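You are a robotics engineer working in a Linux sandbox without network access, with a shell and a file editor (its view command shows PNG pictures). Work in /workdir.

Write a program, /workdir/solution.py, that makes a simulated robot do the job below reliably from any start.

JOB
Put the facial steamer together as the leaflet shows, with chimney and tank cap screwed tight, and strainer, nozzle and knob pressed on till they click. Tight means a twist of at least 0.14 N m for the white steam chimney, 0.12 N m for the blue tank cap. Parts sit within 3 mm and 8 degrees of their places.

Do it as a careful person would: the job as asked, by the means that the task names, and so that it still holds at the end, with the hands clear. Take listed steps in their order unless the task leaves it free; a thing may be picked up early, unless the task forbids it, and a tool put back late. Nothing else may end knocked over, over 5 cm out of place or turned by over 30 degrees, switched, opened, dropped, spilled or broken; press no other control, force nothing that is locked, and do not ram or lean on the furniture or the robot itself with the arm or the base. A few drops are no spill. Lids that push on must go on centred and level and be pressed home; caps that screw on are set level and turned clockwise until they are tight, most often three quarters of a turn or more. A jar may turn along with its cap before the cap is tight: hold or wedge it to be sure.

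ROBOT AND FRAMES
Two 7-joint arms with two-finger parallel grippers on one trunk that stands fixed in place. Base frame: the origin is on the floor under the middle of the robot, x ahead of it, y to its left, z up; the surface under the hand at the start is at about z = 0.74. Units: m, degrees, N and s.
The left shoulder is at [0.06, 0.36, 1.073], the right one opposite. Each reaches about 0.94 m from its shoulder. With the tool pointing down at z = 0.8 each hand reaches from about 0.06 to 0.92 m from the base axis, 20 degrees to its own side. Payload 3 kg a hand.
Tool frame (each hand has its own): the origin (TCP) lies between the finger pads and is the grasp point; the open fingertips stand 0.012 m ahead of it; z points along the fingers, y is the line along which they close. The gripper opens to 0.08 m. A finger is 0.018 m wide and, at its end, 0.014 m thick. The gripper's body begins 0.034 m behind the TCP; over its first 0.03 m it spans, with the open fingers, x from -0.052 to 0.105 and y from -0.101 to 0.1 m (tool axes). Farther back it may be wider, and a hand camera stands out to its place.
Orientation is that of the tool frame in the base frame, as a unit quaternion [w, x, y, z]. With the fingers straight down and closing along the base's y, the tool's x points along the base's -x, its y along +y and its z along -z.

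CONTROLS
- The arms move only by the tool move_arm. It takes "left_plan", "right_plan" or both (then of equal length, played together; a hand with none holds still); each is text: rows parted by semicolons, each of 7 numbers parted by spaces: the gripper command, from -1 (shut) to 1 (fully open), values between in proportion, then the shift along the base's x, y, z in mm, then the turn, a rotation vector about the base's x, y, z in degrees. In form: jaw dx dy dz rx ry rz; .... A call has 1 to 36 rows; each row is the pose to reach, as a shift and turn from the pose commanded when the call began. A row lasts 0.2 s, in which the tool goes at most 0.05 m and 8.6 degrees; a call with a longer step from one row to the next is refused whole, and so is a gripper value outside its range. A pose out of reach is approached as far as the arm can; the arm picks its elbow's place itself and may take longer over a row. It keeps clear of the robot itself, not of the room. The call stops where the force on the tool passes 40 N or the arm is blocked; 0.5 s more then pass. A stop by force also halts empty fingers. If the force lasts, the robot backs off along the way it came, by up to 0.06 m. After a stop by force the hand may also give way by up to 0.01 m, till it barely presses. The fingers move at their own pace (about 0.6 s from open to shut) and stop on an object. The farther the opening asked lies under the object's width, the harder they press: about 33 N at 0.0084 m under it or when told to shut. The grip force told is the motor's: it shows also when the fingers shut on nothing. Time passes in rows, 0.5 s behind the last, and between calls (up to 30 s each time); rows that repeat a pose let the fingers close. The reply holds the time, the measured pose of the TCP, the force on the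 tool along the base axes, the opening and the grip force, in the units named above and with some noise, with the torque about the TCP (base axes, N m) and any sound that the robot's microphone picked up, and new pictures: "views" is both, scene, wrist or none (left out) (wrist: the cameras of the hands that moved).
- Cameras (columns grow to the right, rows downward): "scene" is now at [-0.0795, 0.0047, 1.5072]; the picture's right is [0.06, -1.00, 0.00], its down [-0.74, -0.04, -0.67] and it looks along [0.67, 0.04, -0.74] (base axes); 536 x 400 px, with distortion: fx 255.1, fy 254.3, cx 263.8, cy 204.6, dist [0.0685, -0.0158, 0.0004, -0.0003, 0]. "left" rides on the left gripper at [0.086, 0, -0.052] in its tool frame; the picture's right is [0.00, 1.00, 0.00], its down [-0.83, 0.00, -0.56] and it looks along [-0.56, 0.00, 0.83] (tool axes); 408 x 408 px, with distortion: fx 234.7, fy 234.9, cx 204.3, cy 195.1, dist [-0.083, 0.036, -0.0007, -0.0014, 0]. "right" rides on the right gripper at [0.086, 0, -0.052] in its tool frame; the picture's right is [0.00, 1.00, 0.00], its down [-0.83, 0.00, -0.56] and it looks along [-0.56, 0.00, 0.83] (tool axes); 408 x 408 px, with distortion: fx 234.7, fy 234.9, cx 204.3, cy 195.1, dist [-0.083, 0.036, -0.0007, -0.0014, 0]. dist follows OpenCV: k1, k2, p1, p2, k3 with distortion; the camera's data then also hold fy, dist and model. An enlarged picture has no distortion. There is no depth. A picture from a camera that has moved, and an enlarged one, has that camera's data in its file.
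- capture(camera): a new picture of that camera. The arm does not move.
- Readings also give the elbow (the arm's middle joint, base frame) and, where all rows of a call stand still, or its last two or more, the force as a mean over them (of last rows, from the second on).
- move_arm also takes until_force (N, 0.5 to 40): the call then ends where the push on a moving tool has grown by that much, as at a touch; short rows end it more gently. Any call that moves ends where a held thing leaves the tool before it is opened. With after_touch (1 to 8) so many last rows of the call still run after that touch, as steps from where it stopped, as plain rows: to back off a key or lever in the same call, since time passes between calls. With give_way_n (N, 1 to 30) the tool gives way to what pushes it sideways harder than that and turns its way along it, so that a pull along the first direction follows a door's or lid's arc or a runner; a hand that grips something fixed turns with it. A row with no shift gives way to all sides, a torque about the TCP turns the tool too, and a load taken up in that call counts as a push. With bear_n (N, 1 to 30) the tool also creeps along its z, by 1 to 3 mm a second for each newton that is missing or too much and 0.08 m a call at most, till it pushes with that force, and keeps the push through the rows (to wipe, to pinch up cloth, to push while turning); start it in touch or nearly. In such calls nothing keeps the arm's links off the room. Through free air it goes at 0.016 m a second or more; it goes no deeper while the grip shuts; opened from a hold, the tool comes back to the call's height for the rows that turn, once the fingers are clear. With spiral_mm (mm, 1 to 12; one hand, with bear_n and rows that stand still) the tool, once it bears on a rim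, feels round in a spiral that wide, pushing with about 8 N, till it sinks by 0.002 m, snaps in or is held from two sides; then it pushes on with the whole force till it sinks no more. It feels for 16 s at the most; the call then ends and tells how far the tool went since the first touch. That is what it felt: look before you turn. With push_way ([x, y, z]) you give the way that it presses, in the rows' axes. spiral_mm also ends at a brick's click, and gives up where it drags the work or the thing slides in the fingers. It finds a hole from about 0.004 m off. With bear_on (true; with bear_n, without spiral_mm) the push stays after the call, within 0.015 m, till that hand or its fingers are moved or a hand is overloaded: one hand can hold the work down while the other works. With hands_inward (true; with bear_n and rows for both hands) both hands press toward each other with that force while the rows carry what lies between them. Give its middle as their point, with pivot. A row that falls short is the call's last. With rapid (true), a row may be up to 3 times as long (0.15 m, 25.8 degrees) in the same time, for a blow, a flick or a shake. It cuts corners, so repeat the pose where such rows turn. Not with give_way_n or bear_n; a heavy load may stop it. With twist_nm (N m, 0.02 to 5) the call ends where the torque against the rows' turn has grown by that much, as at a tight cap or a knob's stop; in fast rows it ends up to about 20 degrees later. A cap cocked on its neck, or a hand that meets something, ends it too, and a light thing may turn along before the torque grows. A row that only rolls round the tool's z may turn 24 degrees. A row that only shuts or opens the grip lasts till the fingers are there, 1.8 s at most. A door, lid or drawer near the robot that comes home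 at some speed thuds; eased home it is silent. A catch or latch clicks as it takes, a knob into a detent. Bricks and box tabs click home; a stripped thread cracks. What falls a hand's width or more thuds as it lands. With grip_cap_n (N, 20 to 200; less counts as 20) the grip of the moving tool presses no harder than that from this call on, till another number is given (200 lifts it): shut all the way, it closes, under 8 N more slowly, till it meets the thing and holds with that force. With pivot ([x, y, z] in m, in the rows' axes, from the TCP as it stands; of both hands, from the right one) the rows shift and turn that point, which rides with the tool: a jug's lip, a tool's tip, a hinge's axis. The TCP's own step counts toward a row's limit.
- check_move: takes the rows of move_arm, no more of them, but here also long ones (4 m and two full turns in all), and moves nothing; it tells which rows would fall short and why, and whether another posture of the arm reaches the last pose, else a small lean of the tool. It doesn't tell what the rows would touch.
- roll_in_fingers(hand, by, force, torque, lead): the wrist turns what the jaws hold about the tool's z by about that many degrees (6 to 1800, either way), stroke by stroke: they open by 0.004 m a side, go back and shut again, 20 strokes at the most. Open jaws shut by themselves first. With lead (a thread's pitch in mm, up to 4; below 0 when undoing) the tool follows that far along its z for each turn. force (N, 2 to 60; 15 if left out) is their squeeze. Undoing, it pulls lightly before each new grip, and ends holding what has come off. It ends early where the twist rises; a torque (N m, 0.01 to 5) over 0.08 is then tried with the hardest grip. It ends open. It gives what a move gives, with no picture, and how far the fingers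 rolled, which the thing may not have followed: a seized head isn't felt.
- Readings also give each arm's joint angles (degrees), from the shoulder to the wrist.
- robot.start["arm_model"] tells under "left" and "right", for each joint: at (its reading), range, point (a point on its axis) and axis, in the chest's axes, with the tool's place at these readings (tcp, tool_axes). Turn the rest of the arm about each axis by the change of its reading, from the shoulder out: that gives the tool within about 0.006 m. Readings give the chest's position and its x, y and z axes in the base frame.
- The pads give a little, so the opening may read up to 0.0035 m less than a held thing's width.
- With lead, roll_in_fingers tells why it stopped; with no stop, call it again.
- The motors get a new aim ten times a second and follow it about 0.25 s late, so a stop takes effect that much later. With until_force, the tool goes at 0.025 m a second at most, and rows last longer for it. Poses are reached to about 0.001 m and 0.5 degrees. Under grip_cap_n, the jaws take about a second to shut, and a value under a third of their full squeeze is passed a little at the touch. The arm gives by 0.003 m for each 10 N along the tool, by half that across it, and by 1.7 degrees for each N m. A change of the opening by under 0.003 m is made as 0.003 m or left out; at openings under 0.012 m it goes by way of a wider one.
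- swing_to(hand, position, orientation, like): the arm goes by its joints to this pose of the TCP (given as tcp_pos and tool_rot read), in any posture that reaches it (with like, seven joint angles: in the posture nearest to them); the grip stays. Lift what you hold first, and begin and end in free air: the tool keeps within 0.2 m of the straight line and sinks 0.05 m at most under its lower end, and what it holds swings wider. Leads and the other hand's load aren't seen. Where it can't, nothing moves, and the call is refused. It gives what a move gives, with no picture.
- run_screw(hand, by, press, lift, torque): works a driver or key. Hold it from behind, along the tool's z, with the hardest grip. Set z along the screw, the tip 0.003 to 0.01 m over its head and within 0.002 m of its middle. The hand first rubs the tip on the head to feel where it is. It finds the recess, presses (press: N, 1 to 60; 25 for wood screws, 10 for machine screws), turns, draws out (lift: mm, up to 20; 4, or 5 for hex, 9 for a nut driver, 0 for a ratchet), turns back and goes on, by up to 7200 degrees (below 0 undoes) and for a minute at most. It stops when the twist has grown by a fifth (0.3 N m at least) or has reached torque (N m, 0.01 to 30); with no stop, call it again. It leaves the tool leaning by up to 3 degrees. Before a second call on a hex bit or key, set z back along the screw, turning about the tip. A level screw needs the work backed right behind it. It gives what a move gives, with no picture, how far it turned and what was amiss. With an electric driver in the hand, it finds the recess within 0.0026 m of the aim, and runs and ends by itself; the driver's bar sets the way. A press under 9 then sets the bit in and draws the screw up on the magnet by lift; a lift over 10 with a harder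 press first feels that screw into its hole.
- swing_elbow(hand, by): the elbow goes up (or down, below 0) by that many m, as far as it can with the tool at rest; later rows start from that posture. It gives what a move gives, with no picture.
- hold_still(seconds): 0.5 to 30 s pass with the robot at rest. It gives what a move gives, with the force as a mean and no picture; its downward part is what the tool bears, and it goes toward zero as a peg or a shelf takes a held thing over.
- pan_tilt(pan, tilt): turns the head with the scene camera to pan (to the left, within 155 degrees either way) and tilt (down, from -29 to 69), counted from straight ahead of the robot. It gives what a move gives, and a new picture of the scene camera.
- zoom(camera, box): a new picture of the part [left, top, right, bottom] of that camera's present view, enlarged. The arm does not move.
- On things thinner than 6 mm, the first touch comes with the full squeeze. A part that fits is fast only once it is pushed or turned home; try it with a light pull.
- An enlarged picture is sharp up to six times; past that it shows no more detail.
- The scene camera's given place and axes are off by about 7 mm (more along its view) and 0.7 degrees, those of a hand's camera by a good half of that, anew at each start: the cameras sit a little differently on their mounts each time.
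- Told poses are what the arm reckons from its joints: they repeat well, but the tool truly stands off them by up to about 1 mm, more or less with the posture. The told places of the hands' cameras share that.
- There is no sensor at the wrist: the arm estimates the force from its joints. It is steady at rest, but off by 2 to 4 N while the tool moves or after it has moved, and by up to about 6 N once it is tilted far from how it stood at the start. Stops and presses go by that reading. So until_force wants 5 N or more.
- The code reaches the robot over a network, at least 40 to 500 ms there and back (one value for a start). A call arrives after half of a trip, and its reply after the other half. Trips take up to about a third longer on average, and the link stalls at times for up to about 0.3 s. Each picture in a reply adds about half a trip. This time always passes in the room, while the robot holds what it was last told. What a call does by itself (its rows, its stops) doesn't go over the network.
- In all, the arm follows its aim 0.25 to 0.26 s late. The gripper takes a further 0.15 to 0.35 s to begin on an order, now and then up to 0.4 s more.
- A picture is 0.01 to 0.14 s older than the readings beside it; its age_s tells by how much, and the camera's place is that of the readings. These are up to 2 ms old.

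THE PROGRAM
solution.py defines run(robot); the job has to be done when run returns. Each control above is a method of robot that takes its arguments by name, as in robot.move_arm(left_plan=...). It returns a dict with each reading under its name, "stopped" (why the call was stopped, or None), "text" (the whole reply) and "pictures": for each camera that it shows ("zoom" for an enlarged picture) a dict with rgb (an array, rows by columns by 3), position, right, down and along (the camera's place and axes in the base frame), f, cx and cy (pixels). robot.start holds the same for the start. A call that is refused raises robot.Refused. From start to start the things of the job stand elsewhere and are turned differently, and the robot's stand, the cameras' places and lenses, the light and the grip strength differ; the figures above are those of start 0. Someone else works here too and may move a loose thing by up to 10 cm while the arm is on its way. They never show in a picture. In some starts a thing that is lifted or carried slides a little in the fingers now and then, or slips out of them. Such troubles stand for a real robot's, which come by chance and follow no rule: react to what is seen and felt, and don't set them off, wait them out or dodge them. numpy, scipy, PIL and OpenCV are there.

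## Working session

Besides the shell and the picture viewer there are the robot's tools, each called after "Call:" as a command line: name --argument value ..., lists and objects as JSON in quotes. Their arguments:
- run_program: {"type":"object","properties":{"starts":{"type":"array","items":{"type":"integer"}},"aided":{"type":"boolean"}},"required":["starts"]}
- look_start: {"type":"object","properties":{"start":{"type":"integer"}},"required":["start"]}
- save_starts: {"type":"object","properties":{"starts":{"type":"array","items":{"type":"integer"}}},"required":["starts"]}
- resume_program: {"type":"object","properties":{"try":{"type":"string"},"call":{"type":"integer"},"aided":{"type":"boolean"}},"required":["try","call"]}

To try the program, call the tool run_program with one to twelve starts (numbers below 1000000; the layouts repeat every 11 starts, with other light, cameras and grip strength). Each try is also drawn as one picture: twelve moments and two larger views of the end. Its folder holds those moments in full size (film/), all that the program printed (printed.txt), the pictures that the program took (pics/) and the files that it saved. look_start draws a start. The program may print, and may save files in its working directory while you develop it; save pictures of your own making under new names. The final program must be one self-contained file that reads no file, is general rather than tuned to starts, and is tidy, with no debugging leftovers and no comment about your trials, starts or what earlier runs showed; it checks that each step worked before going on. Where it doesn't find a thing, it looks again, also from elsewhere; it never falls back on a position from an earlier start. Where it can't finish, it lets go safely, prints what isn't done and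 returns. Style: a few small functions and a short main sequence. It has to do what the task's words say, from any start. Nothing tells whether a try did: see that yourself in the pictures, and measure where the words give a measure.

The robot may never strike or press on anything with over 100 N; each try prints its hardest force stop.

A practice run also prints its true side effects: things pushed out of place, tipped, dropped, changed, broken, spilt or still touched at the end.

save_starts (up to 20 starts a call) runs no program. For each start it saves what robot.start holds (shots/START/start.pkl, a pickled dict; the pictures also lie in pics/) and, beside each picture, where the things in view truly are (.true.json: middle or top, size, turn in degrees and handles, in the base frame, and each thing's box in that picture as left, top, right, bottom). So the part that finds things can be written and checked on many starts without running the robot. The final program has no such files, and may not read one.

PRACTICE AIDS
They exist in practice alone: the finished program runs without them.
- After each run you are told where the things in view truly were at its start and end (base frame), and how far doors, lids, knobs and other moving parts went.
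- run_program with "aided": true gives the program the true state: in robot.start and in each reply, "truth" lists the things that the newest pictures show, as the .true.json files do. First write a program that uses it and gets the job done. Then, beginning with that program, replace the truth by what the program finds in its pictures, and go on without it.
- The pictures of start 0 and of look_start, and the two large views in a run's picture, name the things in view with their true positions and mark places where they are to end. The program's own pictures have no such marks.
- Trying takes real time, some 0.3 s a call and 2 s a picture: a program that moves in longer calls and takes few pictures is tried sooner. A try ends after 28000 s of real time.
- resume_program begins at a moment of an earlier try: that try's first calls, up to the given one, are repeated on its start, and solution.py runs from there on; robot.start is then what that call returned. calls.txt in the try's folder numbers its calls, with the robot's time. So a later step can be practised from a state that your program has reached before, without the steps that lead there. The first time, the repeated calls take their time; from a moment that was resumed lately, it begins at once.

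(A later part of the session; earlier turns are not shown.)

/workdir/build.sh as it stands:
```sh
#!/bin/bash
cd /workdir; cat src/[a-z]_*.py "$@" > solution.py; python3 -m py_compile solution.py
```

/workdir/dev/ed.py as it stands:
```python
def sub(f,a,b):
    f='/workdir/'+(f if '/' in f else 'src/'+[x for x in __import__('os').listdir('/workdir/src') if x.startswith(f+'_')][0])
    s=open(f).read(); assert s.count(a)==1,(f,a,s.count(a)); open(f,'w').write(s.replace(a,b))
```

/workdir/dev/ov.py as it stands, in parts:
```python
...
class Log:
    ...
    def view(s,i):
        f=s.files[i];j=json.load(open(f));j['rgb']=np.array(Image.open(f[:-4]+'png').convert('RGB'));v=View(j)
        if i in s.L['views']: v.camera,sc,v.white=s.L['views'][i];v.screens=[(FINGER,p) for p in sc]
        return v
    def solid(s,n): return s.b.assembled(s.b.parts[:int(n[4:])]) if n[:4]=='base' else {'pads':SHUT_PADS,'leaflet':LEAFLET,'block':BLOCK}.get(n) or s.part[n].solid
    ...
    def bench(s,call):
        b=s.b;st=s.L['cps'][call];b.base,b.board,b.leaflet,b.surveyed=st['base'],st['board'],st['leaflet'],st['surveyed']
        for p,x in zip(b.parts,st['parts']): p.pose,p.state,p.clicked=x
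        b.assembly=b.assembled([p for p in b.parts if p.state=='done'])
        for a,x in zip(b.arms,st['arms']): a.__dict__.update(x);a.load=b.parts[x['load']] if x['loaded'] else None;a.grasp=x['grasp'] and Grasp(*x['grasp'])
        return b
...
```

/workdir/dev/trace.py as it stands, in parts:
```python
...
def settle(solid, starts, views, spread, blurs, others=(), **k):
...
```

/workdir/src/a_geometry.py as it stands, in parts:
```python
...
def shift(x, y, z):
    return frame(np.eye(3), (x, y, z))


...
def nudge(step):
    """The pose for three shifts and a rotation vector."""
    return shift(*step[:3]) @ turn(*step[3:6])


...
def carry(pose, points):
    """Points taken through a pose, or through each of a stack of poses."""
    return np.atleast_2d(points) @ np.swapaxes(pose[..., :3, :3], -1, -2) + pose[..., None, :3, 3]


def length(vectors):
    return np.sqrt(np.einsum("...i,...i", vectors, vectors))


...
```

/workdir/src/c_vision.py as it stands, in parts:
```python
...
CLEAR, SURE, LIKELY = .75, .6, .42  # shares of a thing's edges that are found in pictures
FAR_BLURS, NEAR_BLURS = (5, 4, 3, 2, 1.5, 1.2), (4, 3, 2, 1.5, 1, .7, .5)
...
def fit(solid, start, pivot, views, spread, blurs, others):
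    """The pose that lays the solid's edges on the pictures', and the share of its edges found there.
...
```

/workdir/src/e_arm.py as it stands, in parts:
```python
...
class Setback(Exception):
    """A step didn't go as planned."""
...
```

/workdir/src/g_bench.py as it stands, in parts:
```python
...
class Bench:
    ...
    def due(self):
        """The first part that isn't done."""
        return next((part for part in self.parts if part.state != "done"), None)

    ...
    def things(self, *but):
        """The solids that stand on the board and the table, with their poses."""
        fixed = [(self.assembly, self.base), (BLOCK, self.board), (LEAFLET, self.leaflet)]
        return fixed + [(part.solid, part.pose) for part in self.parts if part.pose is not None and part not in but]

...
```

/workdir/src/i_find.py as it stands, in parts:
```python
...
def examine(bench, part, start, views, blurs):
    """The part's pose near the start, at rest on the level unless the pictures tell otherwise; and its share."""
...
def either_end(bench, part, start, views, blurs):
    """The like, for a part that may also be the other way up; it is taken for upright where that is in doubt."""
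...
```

```bash
cd /workdir && cat dev/trace.py dev/sum.sh dev/ed.py dev/ov.py dev/ts.py; cat runs/015_start29/out.txt | head -150
```

```text
import sys as _sys, pickle as _pickle, time as _time, json as _json, traceback as _tb, os as _os
_S = dict(n=0, t=0, pics=0, fits=[], views={}, cps={}, bench=None, depth=0)
def _short(part): return part.name.split()[-1] if 'boiler' not in part.name else 'boiler'
def _say(*a): print('%3d %4.0fs' % (_S['n'], _S['t']), *a, flush=True)
def _p(P): return '%s t%.0f' % (P[:3, 3].round(1), tilt_of(P))
class _Spy:
    def __init__(s, robot): s._r = robot; s.start = robot.start; s.Refused = robot.Refused
    def __getattr__(s, n):
        def f(**k):
            _S['n'] += 1
            r = getattr(s._r, n)(**k); _S['t'] = r.get('time_s', _S['t'])
            if n == 'zoom': _S['pics'] += 1; r['pictures']['zoom']['_i'] = _S['pics'] - 1
            side = k.get('hand') or ('left' if 'left_plan' in k else 'right')
            extra = [l for l in r.get('text', '').split('\n') if l.split(':')[0] in ('heard', 'fingers rolled', 'strokes')]
            if n not in ('zoom', 'pan_tilt') and (r.get('stopped') or extra or n != 'move_arm' or 'spiral_mm' in k):
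                _say('     ', n, side[0], {a: b for a, b in k.items() if 'plan' not in a and a not in ('hand', 'like', 'orientation')},
                     np.array(r[side + '_tcp_pos']) * 1000, 'F', r[side + '_force'], 'T', r[side + '_wrist_torque'][2], 'w', round(r[side + '_width'] * 1000, 1),
                     'j7', r[side + '_joint angles'][6], (r.get('stopped') or '').replace('the force on the tool changed by as much as was asked', 'TOUCH').split('; the commanded')[0][-130:], extra)
            return r
        return f
_vi = View.__init__
def _vinit(s, picture, *a, **k): _vi(s, picture, *a, **k); s.index = picture.get('_i')
View.__init__ = _vinit
def _name(solid):
    for p in (_S['bench'].parts if _S['bench'] else []):
        if p.solid is solid: return _short(p)
    if solid is SHUT_PADS: return 'pads'
    if solid is LEAFLET: return 'leaflet'
    if solid is BLOCK: return 'block'
    return 'base%d' % sum(p.state == 'done' for p in _S['bench'].parts)
_settle = settle
def settle(solid, starts, views, spread, blurs, others=(), **k):
    r = _settle(solid, starts, views, spread, blurs, others, **k)
    for v in views: _S['views'].setdefault(v.index, (v.camera, [p for _, p in v.screens], v.white))
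    _S['fits'].append(dict(n=_S['n'], by=_sys._getframe(1).f_code.co_name, name=_name(solid), views=[v.index for v in views], starts=list(starts)[:1], pose=r[0], share=r[1],
                           others=[(_name(s), p) for s, p in others]))
    if _S['fits'][-1]['by'] in ('locate_base', 'look_in_hand', 'inspect', 'calibrate'):
        d = inverse(starts[0]) @ r[0]
        _say('     fit', len(_S['fits']) - 1, _S['fits'][-1]['by'], _name(solid), 'pic', _S['fits'][-1]['views'][-1:], '%.2f' % r[1], 'moved', (carry(r[0], solid.middle) - carry(starts[0], solid.middle))[0].round(1),
             Rotation.from_matrix(r[0][:3, :3] @ starts[0][:3, :3].T).as_rotvec(degrees=True).round(1))
    return r
_examine = either_end
def either_end(bench, part, start, views, blurs):
    r = _examine(bench, part, start, views, blurs)
    if _sys._getframe(1).f_code.co_name == 'pick': _say('     fit', len(_S['fits']) - 1, 'look', _short(part), 'pic', views[0].index, '%.2f' % r[1], _p(r[0]), 'moved %.1f' % apart(start, r[0]))
    return r
_recognise = recognise
def recognise(bench, part, views):
    r = _recognise(bench, part, views)
    _say('   found', _short(part), len(views), '|'.join(' %s t%.0f %.2f ' % (carry(p, part.solid.middle)[0].round(), tilt_of(p), s) for p, s in r[:2]))
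    return r
def _desc(st): return '%s lean%.0f z%.0f w%.0f tilt%.0f gap%d fall%.0f cost%.1f' % (st.arm.side[0], np.degrees(np.arctan2(-st.grasp.pose[0, 2], -st.grasp.pose[2, 2])), st.grasp.pose[2, 3], st.grasp.width, 180 - tilt_of(st.tool), st.gap, st.fall, st.cost)
_pick = pick
def pick(bench, part, stance):
    _say('PICK', _short(part), _p(part.pose), _desc(stance), 'cpu %.0f' % _time.process_time()); _pick(bench, part, stance); _say('     width %.1f' % stance.arm.width, 'held' if stance.arm.load else 'LEFT')
_hover = hover
def hover(bench, arm, mount):
    r = _hover(bench, arm, mount); _say('PUT', _short(arm.load), 'seat' if r[1] else 'spot', _p(r[0].pose), _desc(r[0]), 'tool', r[0].tool[:3, 3].round(1)); return r
_inspect = inspect
def inspect(bench, arm, part):
    r = _inspect(bench, arm, part); _say('SEATED', _short(part), 'height %.1f' % r); return r
def _state(b):
    return dict(base=b.base, board=b.board, leaflet=b.leaflet, surveyed=b.surveyed, parts=[(p.pose, p.state, p.clicked) for p in b.parts],
                arms=[dict({k: v for k, v in a.__dict__.items() if k not in ('robot', 'load', 'grasp', 'chain', 'lens')}, load=a.load and b.parts.index(a.load), loaded=bool(a.load), grasp=a.grasp and (a.grasp.pose, a.grasp.width)) for a in b.arms])
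def _dump(): _pickle.dump({k: _S[k] for k in ('fits', 'views', 'cps', 'start')}, open('log.pkl', 'wb'))
_advance = advance
def advance(bench):
    _S['cps'][_S['n']] = _state(bench); _dump()
    _advance(bench)
_get_bearings = get_bearings
def get_bearings(bench):
    if _S.pop('resumed', 0): return
    _say('BEARINGS'); _get_bearings(bench)
    _say('   stock', _p(bench.base), 'yaw %.1f' % bearing(bench.base[:, 0]), [(_short(p), p.state if p.pose is not None else 'LOST') for p in bench.parts if p.state not in ('loose', 'done') or p.state != 'done' and p.pose is None], 'cpu %.0f' % _time.process_time())
_binit = Bench.__init__
def _bench_init(b, robot):
    _S['bench'] = b
    if robot.start['time_s'] > 0:
        run_, call = _json.load(open('/workdir/dev/resume.json')); L = _pickle.load(open(f'/workdir/runs/{run_}/log.pkl', 'rb'))
        robot.start = L['start']; _binit(b, robot); st = L['cps'][call]; _S['n'] = call; _S['resumed'] = 1
        b.base, b.board, b.leaflet, b.surveyed = st['base'], st['board'], st['leaflet'], st['surveyed']
        for p, x in zip(b.parts, st['parts']): p.pose, p.state, p.clicked = x
        b.assembly = b.assembled([p for p in b.parts if p.state == 'done'])
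        for a, x in zip(b.arms, st['arms']):
            a.__dict__.update(x); a.load = b.parts[x['load']] if x['loaded'] else None; a.grasp = x['grasp'] and Grasp(*x['grasp'])
    else: _binit(b, robot)
    _S['start'] = robot.start
Bench.__init__ = _bench_init
_run = run
def run(robot):
    old = _sys.stdout; _sys.stdout = open('out.txt', 'w'); np.set_printoptions(suppress=True, precision=1, linewidth=250, legacy='1.25')
    try: _run(_Spy(robot))
    except Exception: _tb.print_exc(file=_sys.stdout)
    _say('END cpu %.0f pics %d' % (_time.process_time(), _S['pics'])); _dump(); _sys.stdout.close(); _sys.stdout = old
    print(*[l for l in open('out.txt') if l.startswith(('Setback', 'Not done', 'The steamer', 'Trace')) or ' END ' in l], sep='')
#!/bin/bash
# notable lines of runs
for d in /workdir/runs/$1*; do echo == $(basename $d); python3 - $d <<'PY'
import sys,re
L=open(sys.argv[1]+'/out.txt').read().split('\n');h=[];last=None
for l in L:
    if 'SEATED' in l: h.append(l.split()[3][:4]+l.split()[-1]);continue
    m=re.search(r'(look_in_hand|inspect|locate_base|look) \S+ pic \S+ (\d\.\d\d)',l)
    if m and float(m[2])<(.66 if m[1]!='locate_base' else .52): print('  low',l[:120])
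    if 'look_in_hand' in l and max(abs(float(x)) for x in re.findall(r'-?\d+\.\d*',l.split('moved')[1]))>2.5: print('  slid',l[:120])
    if l.startswith(('Setback','Not','Trace')) or 'spiral' in l or 'LEFT' in l or 'swing' in l or 'blocked' in l or 'limit' in l or 'left the tool' in l or ' spot ' in l: print(' ',re.sub(r"\{.*?\}|F \[.*?j7 \S+",'',l)[:170])
    if 'stock' in l: print(' ',l[:140])
    if 'roll_in' in l and ("'by': 10," in l or 'torque asked' in l): h.append('(%s%s)'%(re.search(r'rolled: (\S+?)\'',l)[1],'T' if 'torque asked' in l else ''))
print('  ',' '.join(h))
PY
done
def sub(f,a,b):
    f='/workdir/'+(f if '/' in f else 'src/'+[x for x in __import__('os').listdir('/workdir/src') if x.startswith(f+'_')][0])
    s=open(f).read(); assert s.count(a)==1,(f,a,s.count(a)); open(f,'w').write(s.replace(a,b))
# ov.py RUN fit-index...   overlays of logged fits
from data2 import *
class Log:
    def __init__(s,run):
        s.dir=glob.glob(f'/workdir/runs/{run}*')[0];s.L=pickle.load(open(s.dir+'/log.pkl','rb'));s.files=sorted(glob.glob(s.dir+'/pics/*_zoom.json'));s.fits=s.L['fits']
        class R: start=s.L['start']
        s.b=Bench(R);s.part={(p.name.split()[-1] if 'boiler' not in p.name else 'boiler'):p for p in s.b.parts}
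    def view(s,i):
        f=s.files[i];j=json.load(open(f));j['rgb']=np.array(Image.open(f[:-4]+'png').convert('RGB'));v=View(j)
        if i in s.L['views']: v.camera,sc,v.white=s.L['views'][i];v.screens=[(FINGER,p) for p in sc]
        return v
    def solid(s,n): return s.b.assembled(s.b.parts[:int(n[4:])]) if n[:4]=='base' else {'pads':SHUT_PADS,'leaflet':LEAFLET,'block':BLOCK}.get(n) or s.part[n].solid
    def others(s,f): return [(s.solid(n),p) for n,p in f['others']]
    def bench(s,call):
        b=s.b;st=s.L['cps'][call];b.base,b.board,b.leaflet,b.surveyed=st['base'],st['board'],st['leaflet'],st['surveyed']
        for p,x in zip(b.parts,st['parts']): p.pose,p.state,p.clicked=x
        b.assembly=b.assembled([p for p in b.parts if p.state=='done'])
        for a,x in zip(b.arms,st['arms']): a.__dict__.update(x);a.load=b.parts[x['load']] if x['loaded'] else None;a.grasp=x['grasp'] and Grasp(*x['grasp'])
        return b
if __name__=='__main__':
    ims=[]
    for a in sys.argv[1:]:
        if '_' in a: G=Log(a);continue
        if a[0]=='p': ims.append(Image.fromarray(G.view(int(a[1:])).rgb));continue
        f=G.fits[int(a)]
        for i in f['views'][:3]:
            im=overlay(G.view(i),[(G.solid(f['name']),f['pose'])],408,G.others(f));ImageDraw.Draw(im).text((3,3),'%s %s %s %.2f'%(a,f['by'],f['name'],f['share']),fill=(255,255,0));ims.append(im)
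    sheet(ims,min(4,len(ims)))
# search test on stored surveys:  ts.py L<layout> | run_name
from ov import *
from tp import LEAF
def case(a):
    if a[0]=='L':
        s=int(a[1:]);b,V,d=load(s);b.leaflet=b.base@shift(*LEAF[s][:2],-53)@turn(z=LEAF[s][2])@turn(y=-60)
    else:
        G=Log(a);s=int(G.dir.split('start')[-1])%11;b=G.bench(min(G.L['cps']));V=[G.view(i) for i in range(3,18)]
    for p in b.parts: p.pose=None
    return s,b,V
def rate(s,p,pose):
    T=poses[s][p.name];ang=np.degrees(np.arccos(np.clip(pose[:3,2]@T[:3,2],-1,1)));ang=min(ang,180-ang) if p.reversible else ang
    return length(carry(pose,p.solid.middle)[0]-carry(T,p.solid.middle)[0]),ang
if __name__=='__main__':
  for a in sys.argv[1:]:
    s,b,V=case(a);t0=time.time();row=[];loose=sorted(b.parts,key=lambda p:-p.solid.reach)
    for p in loose:
        pose,m=recognise(b,p,V)[0];d,ang=rate(s,p,pose)
        if m>PLAIN:
            p.pose=pose
            if d>6 or ang>10: row.append('WRONG %s %.2f d%.0f a%.0f'%(SHORT[p.name],m,d,ang))
        elif d>15: row.append('(false %s %.2f)'%(SHORT[p.name],m))
    for p in loose:
        if p.pose is None:
            r=recognise(b,p,V);row.append(SHORT[p.name]+' '+' '.join('%s%.2f'%('T' if rate(s,p,q)[0]<30 else 'f',m) for q,m in r));p.pose=poses[s][p.name]
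    print(a,'%.0fs'%(time.time()-t0),' | '.join(row),flush=True)
  0    0s BEARINGS
 10   20s      fit 0 calibrate pads pic [0] 0.85 moved [-1.6  5.3 -4.7] [-0. -0. -0.]
 10   20s      fit 1 calibrate pads pic [0] 0.64 moved [-0.6  0.   0.3] [ 0. -0. -0.]
 12   24s      fit 2 calibrate pads pic [1] 0.82 moved [-7.   7.4 -3.1] [ 0.  0. -0.]
 12   24s      fit 3 calibrate pads pic [1] 0.63 moved [-0.6  0.   0.3] [-0.  0. -0.]
 45   94s      fit 6 locate_base base0 pic [17] 0.65 moved [-13.3  -1.    0. ] [ 0.2  0.1 -0. ]
 45   94s    found hood 15  [796. 221. 789.] t0 0.36 | [802. 217. 786.] t68 0.04 
 45   94s    found chimney 15  [635. 223. 776.] t100 0.47 | [ 541. -536.  769.] t98 0.06 
 45   94s    found tank 15  [760. -63. 792.] t0 0.22 | [759. -63. 776.] t179 0.15 
 45   94s    found nozzle 15  [652. 111. 766.] t0 0.22 | [647. 111. 767.] t180 0.10 
 45   94s    found filter 15  [660. 351. 771.] t0 0.34 | [ 661. -494.  777.] t18 0.07 
 45   94s    found boiler 15  [481. 275. 769.] t20 0.37 | [481. 275. 770.] t161 0.30 
 45   94s    found ring 15  [515.  73. 751.] t0 0.29 | [515.  73. 751.] t180 0.25 
 45   94s    found vial 15  [ 586. -525.  768.] t0 0.28 | [ 585. -525.  764.] t176 0.17 
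 45   94s    found cup 15  [ 588. -267.  769.] t0 0.48 | [ 588. -267.  769.] t0 0.39 
 45   94s    found cap 15  [ 670. -496.  758.] t18 0.44 | [ 669. -495.  758.] t166 0.17 
 45   94s    found basket 15  [765.  15. 762.] t0 0.18 | [767.  13. 763.] t180 0.13 
 45   94s    found strainer 15  [ 744. -383.  760.] t84 0.07 | [ 599. -498.  759.] t84 0.06 
 45   94s    found stone 15  [520. 140. 765.] t180 0.46 | [520. 140. 765.] t0 0.41 
 45   94s    found knob 15  [ 743. -387.  757.] t17 0.10 | [ 738. -383.  761.] t90 0.10 
 45   94s    found tank 15  [760. -63. 792.] t0 0.22 | [759. -63. 776.] t179 0.15 
 50  140s    found tank 2  [760. -63. 792.] t0 0.38 | [760. -63. 777.] t179 0.32 
 50  140s    found nozzle 15  [652. 111. 766.] t0 0.22 | [647. 111. 767.] t180 0.10 
 55  166s    found nozzle 2  [651. 112. 767.] t0 0.50 | [651. 112. 767.] t0 0.34 
 55  166s    found basket 15  [765.  15. 762.] t0 0.18 | [767.  13. 763.] t180 0.13 
 59  184s    found basket 2  [766.  16. 763.] t0 0.43 | [766.  16. 763.] t0 0.25 
 59  184s    found strainer 15  [ 744. -383.  760.] t84 0.07 | [ 599. -498.  759.] t84 0.06 
 64  210s    found strainer 2  [ 746. -382.  759.] t84 0.29 | [ 746. -382.  759.] t84 0.15 
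 64  210s    found knob 15  [661. 358. 753.] t90 0.05 | [655. 371. 754.] t90 0.03 
 69  231s    found knob 2  [672. 311. 741.] t80 0.07 | [758. 314. 753.] t90 0.04 
101  306s      fit 340 locate_base base0 pic [42] 0.69 moved [ 1.5 -1.1 -0.4] [-0.3 -0.3 -0.1]
101  306s    found basket 15  [767.  16. 760.] t0 0.18 | [770.  17. 759.] t165 0.13 
101  306s    found knob 15  [ 736. -299.  756.] t0 0.20 | [ 736. -299.  753.] t175 0.15 
101  306s    found basket 15  [767.  16. 760.] t0 0.18 | [770.  17. 759.] t165 0.13 
105  335s    found basket 2  [766.  16. 762.] t0 0.45 | [770.  16. 761.] t180 0.21 
105  335s    found knob 15  [ 736. -299.  756.] t0 0.20 | [ 736. -299.  753.] t175 0.15 
110  361s    found knob 2  [ 735. -296.  756.] t0 0.32 | [ 735. -296.  756.] t0 0.27 
110  361s    stock [636.7 -91.7 792.6] t0 yaw 0.0 [('basket', 'hemmed')] cpu 176
110  361s PICK basket [766.   15.7 749. ] t0 l lean-12 z31 w35 tilt12 gap12 fall0 cost2.3 cpu 179
113  382s      fit 454 look basket pic 47 0.87 [766.   15.9 748.6] t0 moved 0.4
115  386s      fit 458 look basket pic 48 0.88 [765.9  15.8 748.5] t0 moved 0.1
118  393s      width 33.7 held
120  401s      fit 459 look_in_hand basket pic [49] 0.86 moved [-0.2 -0.8 -0.7] [-0.5  0.2 -0. ]
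120  401s PUT basket spot [435. -65. 740.] t0 l lean-11 z32 w35 tilt11 gap12 fall0 cost0.1 tool [435.1 -62.9 772.1]
121  404s       move_arm l {'until_force': 8} [435.4 -63.2 772.2] F [0.3, -0.3, 2.4] T -0.18 w 33.7 j7 -25.0 stopped in row 7 (left hand): TOUCH []
124  409s PICK boiler [490.2 278.7 744.1] t20 l lean12 z51 w44 tilt18 gap12 fall0 cost0.7 cpu 187
126  416s      fit 463 look boiler pic 50 0.89 [489.  275.2 746. ] t19 moved 4.2
128  420s      fit 467 look boiler pic 51 0.89 [488.7 275.3 746.3] t19 moved 0.4
131  427s      width 42.9 held
132  429s       move_arm l {} [579.5 240.6 882.3] F [-0.6, -0.2, 1.9] T -0.09 w 32.9 j7 18.0 stopped in row 7 (left hand): the held thing left the tool []
Setback: the left arm was stopped on its way
132  429s BEARINGS
166  508s      fit 468 locate_base base0 pic [66] 0.66 moved [-1.7  0.9  0.5] [0.1 0.3 0.1]
166  508s    found nozzle 15  [652. 111. 765.] t0 0.19 | [646. 112. 767.] t180 0.10 
166  508s    found boiler 15  [548. 267. 769.] t4 0.31 | [548. 267. 769.] t4 0.26 
166  508s    found nozzle 15  [652. 111. 765.] t0 0.19 | [646. 112. 767.] t180 0.10 
170  535s    found nozzle 2  [651. 112. 767.] t0 0.50 | [647. 112. 765.] t180 0.27 
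170  535s    stock [635.1 -90.9 793. ] t0 yaw 0.1 [] cpu 223
170  535s PICK boiler [546.3 267.8 745.1] t4 l lean-0 z51 w44 tilt4 gap12 fall0 cost0.2 cpu 225
172  547s      fit 556 look boiler pic 69 0.85 [548.6 268.1 747.5] t0 moved 3.3
174  551s      fit 560 look boiler pic 70 0.82 [548.5 268.2 747.6] t0 moved 0.2
177  558s      width 42.5 held
179  562s      fit 561 look_in_hand boiler pic [71] 0.83 moved [ 0.3 -0.7 -0. ] [0.4 0.1 0. ]
179  562s      fit 562 locate_base base0 pic [71] 0.82 moved [ 2.1  0.1 -0.5] [-0.5 -0.2 -0.2]
179  562s PUT boiler seat [653.3 -43.9 767.2] t1 l lean-0 z51 w44 tilt1 gap12 fall0 cost0.0 tool [652.8 -42.5 818.2]
180  567s       move_arm l {'until_force': 8} [652.6 -42.5 818.4] F [-0.8, -0.6, 0.9] T -0.12 w 42.5 j7 -18.7 stopped in row 18 (left hand): TOUCH []
184  572s      fit 563 locate_base base0 pic [72] 0.84 moved [ 0.1 -0.5  0. ] [-0.4  0.1 -0.1]
184  572s      fit 564 inspect boiler pic [72] 0.77 moved [-0.1  0.6  0.3] [-0.2 -0.2  0. ]
184  572s SEATED boiler height 0.3
184  572s PICK filter [659.6 350.7 740.1] t0 l lean-0 z60 w14 tilt0 gap12 fall0 cost0.2 cpu 230
186  579s      fit 568 look filter pic 73 0.89 [659.3 351.7 739. ] t0 moved 1.4
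188  583s      fit 572 look filter pic 74 0.90 [658.9 351.7 739.1] t0 moved 0.4
191  590s      width 12.9 held
193  594s      fit 573 look_in_hand filter pic [75] 0.91 moved [ 0.  -0.3  0.1] [-0. -0.  0.]
193  594s      fit 574 locate_base base1 pic [75] 0.79 moved [-0.2  0.1 -0.1] [-0.4  0.   0. ]
193  594s PUT filter seat [653.2 -44.1 770.7] t0 l lean0 z60 w14 tilt0 gap12 fall0 cost0.0 tool [653.2 -43.4 830.5]
194  600s       move_arm l {'until_force': 8} [652.9 -43.4 831.3] F [-1.0, -0.5, 1.4] T -0.16 w 12.9 j7 -18.6 stopped in row 19 (left hand): TOUCH []
198  605s      fit 575 locate_base base1 pic [76] 0.79 moved [ 0.3 -0.2 -0. ] [-0.5  0.1  0.1]
198  605s      fit 576 inspect filter pic [76] 0.85 moved [-0.2 -0.   1.5] [ 0.1 -0.1  0. ]
198  605s SEATED filter height 1.5
198  605s PICK ring [515.2  72.8 748.1] t0 l lean-0 z14 w5 tilt0 gap12 fall0 cost0.5 cpu 232
200  610s      fit 578 look ring pic 77 0.90 [514.3  72.7 748.2] t0 moved 0.9
202  613s      fit 580 look ring pic 78 0.88 [514.2  73.  748.3] t0 moved 0.3
205  620s      width 4.4 held
208  627s       swing_to l {'position': [0.6534550267078362, -0.019537320829014996, 0.9420455543430752]} [653.6 -19.  942. ] F [0.7, -0.4, 0.7] T -0.36 w 4.4 j7 32.4  []
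210  628s      fit 581 look_in_hand ring pic [79] 0.84 moved [ 0.2  0.6 -0.3] [-0.1  0.   0. ]
210  628s      fit 582 locate_base base2 pic [79] 0.75 moved [ 0.2  1.2 -0.1] [ 0.2 -0.3  0.1]
210  628s PUT ring seat [653.5 -42.8 804.6] t0 l lean-0 z14 w5 tilt0 gap-2 fall10 cost6.3 tool [653.1 -19.  828.8]
215  637s      fit 583 locate_base base2 pic [80] 0.70 moved [-0.8 -0.9  1.3] [-0.   0.  -0.6]
215  637s      fit 584 inspect ring pic [80] 0.83 moved [ 0.5  0.2 -0.5] [-1.3 -0.4  0. ]
215  637s SEATED ring height -0.5
215  637s PICK chimney [611.9 182.4 783.8] t100 l lean-84 z14 w62 tilt16 gap12 fall0 cost0.3 cpu 240
217  649s      fit 588 look chimney pic 81 0.84 [610.8 184.  782.6] t100 moved 2.3
219  653s      fit 592 look chimney pic 82 0.80 [610.3 183.5 782.9] t100 moved 0.8
222  660s      width 61.1 held
224  668s      fit 593 look_in_hand chimney pic [83] 0.81 moved [-0.6 -0.5 -0.6] [-0.6  0.6  0.2]
224  668s PUT chimney spot [341.9  46.9 774.5] t100 l lean-85 z15 w62 tilt21 gap12 fall0 cost0.2 tool [353.2  57.1 775. ]
225  671s       move_arm l {'until_force': 8} [353.8  57.  775. ] F [-0.5, -1.1, 3.6] T -0.13 w 61.1 j7 68.7 stopped in row 7 (left hand): TOUCH []
228  676s PICK chimney [341.9  46.9 774.5] t100 l lean-60 z74 w42 tilt40 gap12 fall0 cost1.0 cpu 247
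230  681s      fit 597 look chimney pic 84 0.87 [341.7  46.1 774.4] t100 moved 0.7
232  685s      fit 601 look chimney pic 85 0.88 [341.7  46.3 774.6] t100 moved 0.3
235  692s      width 41.1 held
237  699s      fit 602 look_in_hand chimney pic [86] 0.91 moved [-0.2  0.  -0.2] [-0.2  0.1 -0. ]
237  699s      fit 603 locate_base base3 pic [86] 0.70 moved [-0.4 -2.1  0.3] [-0.2  0.3 -0.1]
237  699s PUT chimney seat [653.  -45.9 798.5] t0 l lean-60 z75 w42 tilt60 gap12 fall0 cost1.4 tool [654.2 -43.2 873.2]
238  703s       move_arm l {'until_force': 8} [654.  -41.7 872.6] F [1.4, -2.7, 1.0] T -0.36 w 41.1 j7 -121.8 stopped in row 13 (left hand): TOUCH []
242  708s      fit 604 locate_base base3 pic [87] 0.79 moved [ 0.  -0.1  0.4] [-0.1 -0.   0.2]
242  708s      fit 605 inspect chimney pic [87] 0.80 moved [0.  0.1 3.8] [0.1 0.2 0. ]
242  708s SEATED chimney height 3.8
244  713s      fit 606 locate_base base3 pic [88] 0.91 moved [ 0.6  1.1 -1.5] [-0.3 -0.   0. ]
247  726s       roll_in_fingers l {'by': 120, 'force': 30, 'torque': 0.168, 'lead': 3} [652.5 -42.7 872.9] F [-1.3, -2.6, 1.8] T -0.16 w 63.6 j7 -163.0  ['fingers rolled: 120.0', 'strokes: 2']
249  739s       roll_in_fingers l {'by': 120, 'force': 30, 'torque': 0.168, 'lead': 3} [651.6 -42.2 872.2] F [-1.8, -0.4, -0.1] T -0.06 w 63.6 j7 -161.1  ['fingers rolled: 120.0', 'strokes: 2']
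251  752s       roll_in_fingers l {'by': 120, 'force': 30, 'torque': 0.168, 'lead': 3} [651.5 -42.1 871.8] F [0.1, 0.4, 2.0] T -0.05 w 62.2 j7 -161.2  ['fingers rolled: 120.0', 'strokes: 2']
253  765s       roll_in_fingers l {'by': 120, 'force': 30, 'torque': 0.168, 'lead': 3} [651.8 -41.8 870.5] F [-1.0, -1.2, -0.4] T -0.18 w 63.6 j7 -160.9  ['fingers rolled: 120.0', 'strokes: 2']
255  784s       roll_in_fingers l {'by': 120, 'force': 30, 'torque': 0.168, 'lead': 3} [653.3 -43.6 870.8] F [-0.7, -0.6, 2.2] T -0.14 w 63.6 j7 -57.4 the twist at the wrist rose to the torque asked for ['fingers rolled: 42.0', 'strokes: 2']
257  791s       roll_in_fingers l {'by': 10, 'force': 30, 'torque': 0.28, 'lead': 3} [653.2 -44.7 870.4] F [-0.6, 0.2, 0.6] T -0.04 w 63.3 j7 -59.2  ['fingers rolled: 10.0', 'strokes: 1']
258  791s      fit 607 locate_base base3 pic [89] 0.88 moved [-0.2  0.3  0.1] [-0.3  0.1  0.1]
260  807s       roll_in_fingers l {'by': 10, 'force': 30, 'torque': 0.28, 'lead': 3} [653.6 -44.4 870.6] F [0.0, -0.6, 0.9] T -0.23 w 63.3 j7 -56.5 the twist at the wrist rose to the torque asked for ['fingers rolled: 0.0', 'strokes: 2']
264  812s      fit 608 locate_base base3 pic [90] 0.89 moved [-0.5  0.1 -0.2] [-0.3  0.1 -0.8]
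264  812s      fit 609 inspect chimney pic [90] 0.76 moved [ 0.1 -0.2 -0.5] [ 0.   0.1 -0. ]
264  812s SEATED chimney height -0.5
264  812s PICK basket [437.5 -65.9 739.8] t0 l lean-0 z32 w35 tilt0 gap12 fall0 cost0.3 cpu 253
266  819s      fit 613 look basket pic 91 0.81 [435.3 -65.7 740.2] t0 moved 2.2
268  823s      fit 617 look basket pic 92 0.86 [435.5 -65.4 740.3] t0 moved 0.3
271  830s      width 34.0 held
273  835s      fit 618 look_in_hand basket pic [93] 0.86 moved [-0.2  0.2  0. ] [-0.6 -0.1  0. ]
273  835s      fit 619 locate_base base4 pic [93] 0.85 moved [ 0.5  0.4 -0. ] [-0.3  0.2  0. ]
273  835s PUT basket seat [653.9 -43.9 869.8] t0 l lean1 z31 w35 tilt0 gap12 fall0 cost0.0 tool [654.2 -44.1 901.4]
274  839s       move_arm l {'until_force': 8} [654.1 -44.2 902.1] F [-1.2, -0.8, 0.3] T -0.08 w 34.0 j7 -35.1 stopped in row 13 (left hand): TOUCH []
278  844s      fit 620 locate_base base4 pic [94] 0.89 moved [ 0.6 -0.2 -0.1] [-0.3  0.1  0. ]
278  844s      fit 621 inspect basket pic [94] 0.83 moved [ 0.1 -0.1  1.1] [-0.5 -0.1  0. ]
278  844s SEATED basket height 1.1
278  844s PICK stone [520.2 140.4 782.6] t180 l lean-0 z37 w20 tilt0 gap12 fall0 cost0.4 cpu 259
280  853s      fit 623 look stone pic 95 0.90 [518.7 140.2 747.7] t0 moved 1.6
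282  857s      fit 625 look stone pic 96 0.90 [519.  140.2 747.8] t0 moved 0.3
285  862s      width 18.9 held
287  866s      fit 626 look_in_hand stone pic [97] 0.93 moved [-0.3  0.   0.1] [-0.2 -0.  -0. ]
287  866s      fit 627 locate_base base5 pic [97] 0.79 moved [-0.2  0.4  0.3] [-0.1  0.1  0. ]
287  866s PUT stone seat [654.1 -44.1 873.1] t0 l lean0 z37 w20 tilt0 gap12 fall0 cost0.1 tool [654.6 -44.1 910.3]
288  871s       move_arm l {'until_force': 8} [654.6 -44.  910.8] F [-0.4, -0.5, 2.5] T -0.13 w 18.9 j7 -21.7 stopped in row 14 (left hand): TOUCH []
292  876s      fit 628 locate_base base5 pic [98] 0.80 moved [ 0.3 -0.3  0.1] [-0.1  0.1  0. ]
292  876s      fit 629 inspect stone pic [98] 0.88 moved [0.3 0.  0.9] [-0.3  0.   0. ]
292  876s SEATED stone height 0.9
292  876s PICK nozzle [651.2 111.9 748.8] t0 l lean-0 z28 w44 tilt0 gap12 fall0 cost0.2 cpu 262
294  883s      fit 633 look nozzle pic 99 0.88 [651.8 111.9 747.5] t0 moved 1.4
296  887s      fit 637 look nozzle pic 100 0.87 [651.3 112.  747.6] t0 moved 0.5
299  894s      width 42.9 held
301  897s      fit 638 look_in_hand nozzle pic [101] 0.85 moved [-0.5  0.3 -0.5] [-0.   0.1  0. ]
301  897s      fit 639 locate_base base6 pic [101] 0.89 moved [ 0.3  0.5 -0.4] [-0.2  0.1 -0.1]
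301  897s PUT nozzle seat [654.6 -44.  879.9] t0 l lean-0 z28 w44 tilt0 gap12 fall1 cost0.3 tool [655.2 -44.2 909.1]
```

```bash
cd /workdir && cat dev/t1.py; dev/sum.sh 015_start28; grep -n "knob" runs/015_start28/out.txt | cut -c1-170 | head -30
```

```text
from ov import *
G=Log(sys.argv[1]);cps=sorted(G.L['cps'])
last=None
for k,f in enumerate(G.fits):
    if f['by']=='examine' and len(f['views'])==1 and f['views']!=last and f['n']>cps[0] and any(0<f['n']-c<8 for c in cps):
        last=f['views'];b=G.bench(max(c for c in cps if c<f['n']));p=G.part[f['name']];near=[G.view(f['views'][0])];r=[]
        for st in (f['pose'],f['pose']@shift(*2*p.solid.middle)@DOWN):
            pose,sh=examine(b,p,st,near,NEAR_BLURS);e=sum(v.edges(p.solid,pose,b.things(p))[2].sum() for v in near);r.append('t%.0f %.2f n%.0f ev%.0f'%(tilt_of(pose),sh,e,e*(sh-.25)))
        print(p.name,*r,sep=' | ')
== 015_start28
   55  148s    stock [688.4  11.3 793.7] t0 yaw 0.0 [('cap', 'hemmed')] cpu 142
   66  190s PUT cap spot [420.  120.  740.7] t0 r lean13 z21 w36 tilt13 gap12 fall0 cost0.1 tool [419.2 120.1 762.1]
  122  316s PUT chimney spot [383.1  -0.  775.2] t100 l lean-96 z14 w62 tilt4 gap12 fall0 cost0.0 tool [397.2   0.1 776.1]
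  137  351s       move_arm l  [706.6  64.6 874.1]  stopped in row 3 (left hand): it sank and bears again, or is held from two sides []
  low 284  760s      fit 401 look knob pic 77 0.62 [ 717.2 -395.9  753.1] t138 moved 80.7
  285  762s      width 44.0 LEFT
  Setback: no grasp reaches the black steam knob
  321  824s    stock [688.5  13.2 793.7] t0 yaw -1.6 [] cpu 220
  Setback: no grasp reaches the black steam knob
  357  891s    stock [688.3  13.1 793.6] t0 yaw -1.6 [] cpu 232
  Setback: no grasp reaches the black steam knob
  393  958s    stock [688.4  13.1 793.5] t0 yaw -1.6 [] cpu 245
  Setback: no grasp reaches the black steam knob
  429 1026s    stock [688.3  13.  793.7] t0 yaw -1.6 [] cpu 261
  459 1101s       move_arm r  [644.7   1.8 814.5]  stopped in row 3 (right hand): it sank and bears again, or is held from two sides []
  slid 473 1134s      fit 486 look_in_hand vial pic [149] 0.72 moved [ 0.  -0.  -2.6] [0.6 0.2 0. ]
   boil0.5 filt1.9 ring-0.1 chim4.2 (42.0T) (10.0) (0.0T) chim-0.1 bask-0.1 ston1.2 nozz0.9 tank0.7 stra2.4 cap4.5 (63.0T) (1.0T) cap0.1 knob1.0 cup0.1 vial-0.8 hood-0.5
20: 45   81s    found knob 15  [ 716. -386.  754.] t27 0.41 | [ 716. -385.  754.] t158 0.23 
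180:279  743s PICK knob [ 716.5 -381.9  746.5] t27 r lean-24 z16 w28 tilt7 gap12 fall0 cost1.1 cpu 207
181:282  756s      fit 397 look knob pic 76 0.82 [ 716.5 -385.3  745.5] t24 moved 3.6
182:284  760s      fit 401 look knob pic 77 0.62 [ 717.2 -395.9  753.1] t138 moved 80.7
184:Setback: no grasp reaches the black steam knob
188:Setback: no grasp reaches the black steam knob
192:Setback: no grasp reaches the black steam knob
196:Setback: no grasp reaches the black steam knob
199:429 1026s    found knob 15  [ 716. -386.  754.] t26 0.38 | [ 716. -385.  753.] t158 0.18 
201:429 1026s PICK knob [ 716.2 -382.1  746.5] t26 r lean-24 z16 w28 tilt7 gap12 fall0 cost1.7 cpu 262
202:432 1046s      fit 455 look knob pic 138 0.84 [ 715.3 -385.7  745.2] t24 moved 3.9
203:434 1050s      fit 459 look knob pic 139 0.83 [ 715.3 -385.1  745.4] t25 moved 0.8
205:439 1061s      fit 460 look_in_hand knob pic [140] 0.79 moved [1.1 0.1 0.1] [-0.  -0.5 -0. ]
207:439 1061s PUT knob seat [642.9 -54.9 794.6] t1 r lean-23 z16 w28 tilt24 gap12 fall0 cost0.2 tool [640.6 -55.1 810.3]
210:444 1069s      fit 463 inspect knob pic [141] 0.88 moved [0.3 0.5 1. ] [ 0.2 -0.6  0. ]
211:444 1069s SEATED knob height 1.0
```

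```bash
cd /workdir && cp -r src old/src_1110 && cd dev && cat > t6.py <<'EOF'
# robustness of pick looks: perturbed starts
from ov import *
rng=np.random.default_rng(0)
for run in sys.argv[1:]:
  G=Log(run);cps=sorted(G.L['cps']);last=None;bad=[];n=0
  for k,f in enumerate(G.fits):
    if f['by']=='examine' and len(f['views'])==1 and f['views']!=last and f['n']>cps[0] and any(0<f['n']-c<8 for c in cps):
        last=f['views'];b=G.bench(max(c for c in cps if c<f['n']));p=G.part[f['name']];near=[G.view(f['views'][0])]
        ref,rs=settle(p.solid,[f['starts'][0],f['pose']],near,(8,8,3,8,8,15),NEAR_BLURS[2:],b.things(p))
        for t in range(2):
            m=carry(f['starts'][0],p.solid.middle)[0]
            st=shift(*m)@nudge(rng.normal(size=6)*(2,2,.7,1,1,3))@shift(*-m)@f['starts'][0] if t else f['starts'][0]
            pose,sh=either_end(b,p,st,near,NEAR_BLURS);n+=1
            d=length(carry(pose,p.solid.middle)[0]-carry(ref,p.solid.middle)[0]);ang=np.degrees(np.arccos(np.clip(abs(pose[:3,2]@ref[:3,2]) if p.reversible else pose[:3,2]@ref[:3,2],-1,1)))
            if d>2.5 or ang>6 or sh<.68: bad.append('%s#%d.%d d%.1f a%.0f %.2f/%.2f'%(f['name'],k,t,d,ang,sh,rs))
  print(run,n,bad,flush=True)
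EOF
(time python3 t6.py 015_start28 015_start27 > a.txt 2>&1 &  python3 t6.py 015_start29 015_start30 > b.txt 2>&1; wait); cat a.txt b.txt; cat data2.py common.py | head -60
```

```text
015_start28 68 ['knob#398.0 d6.7 a163 0.62/0.81', 'knob#398.1 d7.5 a163 0.63/0.81']
015_start27 62 []
015_start29 74 ['strainer#660.0 d0.2 a1 0.68/0.68', 'strainer#665.0 d4.2 a6 0.85/0.72', 'strainer#665.1 d4.2 a6 0.85/0.72']
015_start30 60 []
from common import *
poses=pickle.load(open('/workdir/dev/poses.pkl','rb'))
def load(s):
    d=pickle.load(open(sorted(glob.glob(f'/workdir/runs/01[12]_start{s+11}/log.pkl'))[-1],'rb'));V=[]
    for x in d['survey']:
        v=View.__new__(View);v.__dict__.update(x);v.screens=[(FINGER,p) for p in x['screens']];V.append(v)
    class R: start=pickle.load(open(f'/workdir/shots/{s}/start.pkl','rb'))
    b=Bench(R);b.base=b.board=d['base']
    return b,V,d
import json
def pics_of(run):
    out=[]
    for f in sorted(glob.glob(f'/workdir/runs/{run}/pics/*_zoom.json')):
        j=json.load(open(f));j['rgb']=np.array(Image.open(f[:-4]+'png').convert('RGB'));out.append(j)
    return out
import os
os.environ['OPENBLAS_NUM_THREADS']='1'
import pickle,sys,time,glob
from PIL import Image,ImageDraw
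for _f in sorted(glob.glob('/workdir/src/[a-z]_*.py')): exec(compile(open(_f).read(),_f,'exec'))
from shapes0 import FULL,SHORT
np.set_printoptions(suppress=True,linewidth=200,precision=2)
def overlay(view,items,size=408,others=()):
    k=size/view.rgb.shape[0]
    im=Image.fromarray(view.rgb).resize((int(view.rgb.shape[1]*k),size),Image.BICUBIC);d=ImageDraw.Draw(im)
    for solid,pose in items:
        P,n,w=view.edges(solid,pose,others)
        for (u,v),a in zip((view.pixels(P,pose)+.5)*k-.5,w): d.rectangle((round(u),round(v),round(u)+(size>500),round(v)+(size>500)),fill=(255,0,0) if a>.5 else (0,255,255))
    return im
def sheet(ims,cols,name='/workdir/pics/m.png'):
    w=max(i.width for i in ims);h=max(i.height for i in ims)
    W=Image.new('RGB',(w*cols,h*((len(ims)+cols-1)//cols)))
    for i,im in enumerate(ims): W.paste(im,((i%cols)*w,(i//cols)*h))
    W.save(name)
real	2m5.259s
user	0m59.348s
sys	0m1.934s
```

```bash
cd /workdir/dev && grep -n -A8 "PICK strainer" ../runs/015_start29/out.txt | cut -c1-150; python3 ov.py 015_start29 660 661 665 666
```

```text
169:325  956s PICK strainer [ 742.9 -399.6  758.3] t84 r lean-180 z17 w34 tilt6 gap12 fall0 cost0.5 cpu 277
170-327  970s      fit 659 look strainer pic 108 0.72 [ 745.6 -398.3  758.1] t84 moved 3.0
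171-329  974s      fit 663 look strainer pic 109 0.68 [ 746.2 -398.   758.5] t84 moved 0.8
172-332  981s      width 33.7 held
173-334  992s      fit 664 look_in_hand strainer pic [110] 0.80 moved [-0.2 -0.4  0.2] [ 0.   0.1 -0. ]
174-334  992s PUT strainer spot [462.1   2.9 750.3] t84 r lean22 z17 w34 tilt6 gap12 fall0 cost0.0 tool [450.6  14.9 757.8]
175-335  994s       move_arm r {'until_force': 8} [450.2  15.3 758.1] F [2.4, 0.2, 0.4] T 0.2 w 33.7 j7 -27.1 stopped in row 7 (right hand): TOUCH []
176:338  999s PICK strainer [462.1   2.9 750.3] t84 r lean-48 z37 w27 tilt36 gap12 fall0 cost1.0 cpu 284
177-340 1006s      fit 668 look strainer pic 111 0.85 [464.1   3.5 750.8] t84 moved 2.2
178-342 1010s      fit 672 look strainer pic 112 0.85 [463.7   3.6 750.6] t84 moved 0.4
179-345 1017s      width 25.5 held
180-347 1023s      fit 673 look_in_hand strainer pic [113] 0.80 moved [ 0.8 -1.4 -0.3] [-0.3 -0.2  0. ]
181-347 1023s      fit 674 locate_base base8 pic [113] 0.68 moved [ 0.3  1.6 -0.7] [-0.4 -0.4 -0.3]
182-347 1023s PUT strainer seat [ 663.5 -147.6  837.5] t1 r lean-48 z37 w27 tilt48 gap12 fall0 cost0.9 tool [ 665.1 -150.6  875. ]
183-348 1027s       move_arm r {'until_force': 8} [ 664.7 -151.3  877.3] F [-0.3, 1.3, 1.4] T 0.24 w 25.5 j7 -137.2 stopped in row 13 (right hand): TO
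184-352 1033s      fit 675 locate_base base8 pic [114] 0.61 moved [-0.9  1.4 -0.3] [-0.5 -0.5 -0.1]
```

View /workdir/pics/m.png

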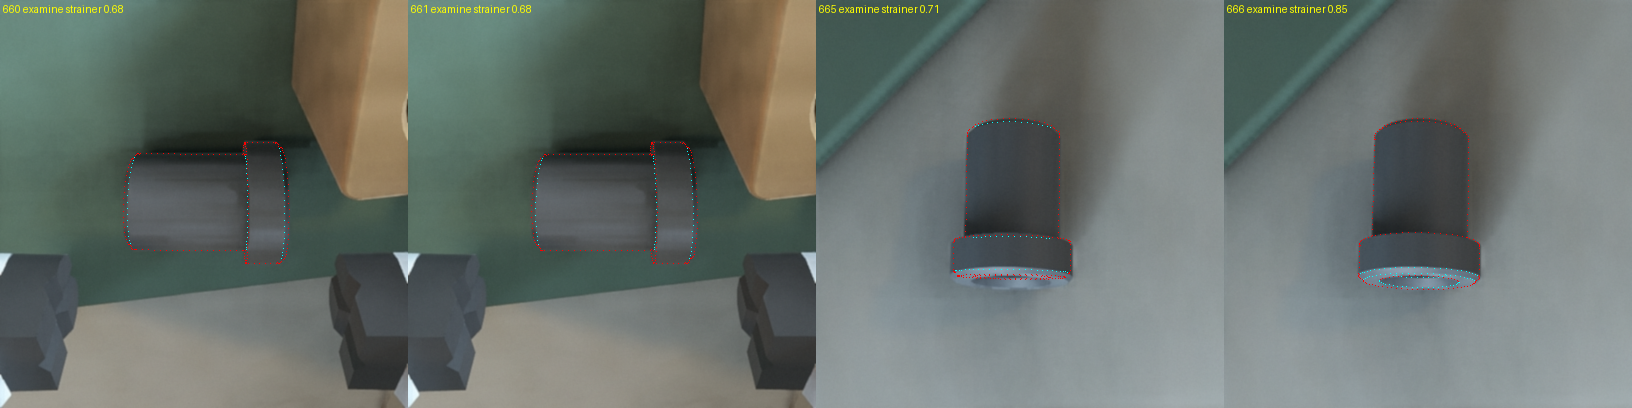

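```bash
cd /workdir/dev && python3 - <<'EOF'
from ed import sub
sub('c','''    best = starts[0], 0
    for start in starts:
        about = shift(*carry(start, solid.middle)[0]) if pivot is None else pivot
        best = max(best, fit(solid, start, about, views, spread, blurs, others), key=lambda found: found[1])
''','''    best, trials = (starts[0], 0), [(start, blurs) for start in starts]
    trials.insert(1, (starts[0], blurs[len(blurs) // 2:]))
    for start, rounds in trials:
        about = shift(*carry(start, solid.middle)[0]) if pivot is None else pivot
        best = max(best, fit(solid, start, about, views, spread, rounds, others), key=lambda found: found[1])
''')
sub('i','''    free, free_share = settle(solid, [start], views, (8, 8, 3, 8, 8, 15), blurs, others)
''','''    free, free_share = settle(solid, [start], views, (8, 8, 3, 8, 8, 15), blurs, others, enough=CLEAR)
''')
sub('i','''(8, 8, .6, 0, 0, 15), blurs, others)''','''(8, 8, .6, 0, 0, 15), blurs, others, enough=CLEAR)''')
sub('e','''if self.load and self.width < self.grasp.width / 3:''','''if self.load and ("left the tool" in self.stopped or self.width < self.grasp.width / 3):''')
sub('i','''            pose, share = examine(bench, part, part.pose, nearest, FAR_BLURS)
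            part.pose = pose if share > SURE else None''','''            pose, share = either_end(bench, part, part.pose, nearest, FAR_BLURS)
            part.pose = pose if share > SURE else None''')
sub('j','''    raise Setback(f"no grasp reaches the {due.name}")''','''    due.pose, due.missed = None, True
    raise Setback(f"no grasp reaches the {due.name}")''')
EOF
(time python3 t6.py 015_start28 015_start27 > a.txt 2>&1 &  python3 t6.py 015_start29 015_start30 > b.txt 2>&1; wait); cat a.txt b.txt; grep -h -B1 -A3 "left the tool" ../runs/01[345]*/out.txt | cut -c1-220
```

```text
015_start28 68 []
015_start27 62 []
015_start29 74 ['strainer#660.0 d0.3 a1 0.68/0.68']
015_start30 60 []
 76  202s      width 12.9 held
 77  206s       move_arm l {} [654.7 179.4 891.9] F [0.2, 0.1, 0.0] T 0.23 w 0.0 j7 -55.5 stopped in row 12 (left hand): the held thing left the tool []
Setback: it slipped out of the fingers
 77  206s BEARINGS
113  271s      fit 208 locate_base base1 pic [42] 0.63 moved [-0.  -1.3 -0.3] [ 0.1 -0.1  0.1]
--
131  427s      width 42.9 held
132  429s       move_arm l {} [579.5 240.6 882.3] F [-0.6, -0.2, 1.9] T -0.09 w 32.9 j7 18.0 stopped in row 7 (left hand): the held thing left the tool []
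Setback: the left arm was stopped on its way
132  429s BEARINGS
166  508s      fit 468 locate_base base0 pic [66] 0.66 moved [-1.7  0.9  0.5] [0.1 0.3 0.1]
real	1m42.506s
user	1m6.826s
sys	0m1.715s
```

```bash
cd /workdir/dev && python3 - <<'EOF'
from ed import sub
sub('e','''if self.load and ("left the tool" in self.stopped or self.width < self.grasp.width / 3):''','''if self.load and self.width < self.grasp.width / 3:''')
EOF
cd .. && ./build.sh dev/trace.py
```

```text
(no output)
```

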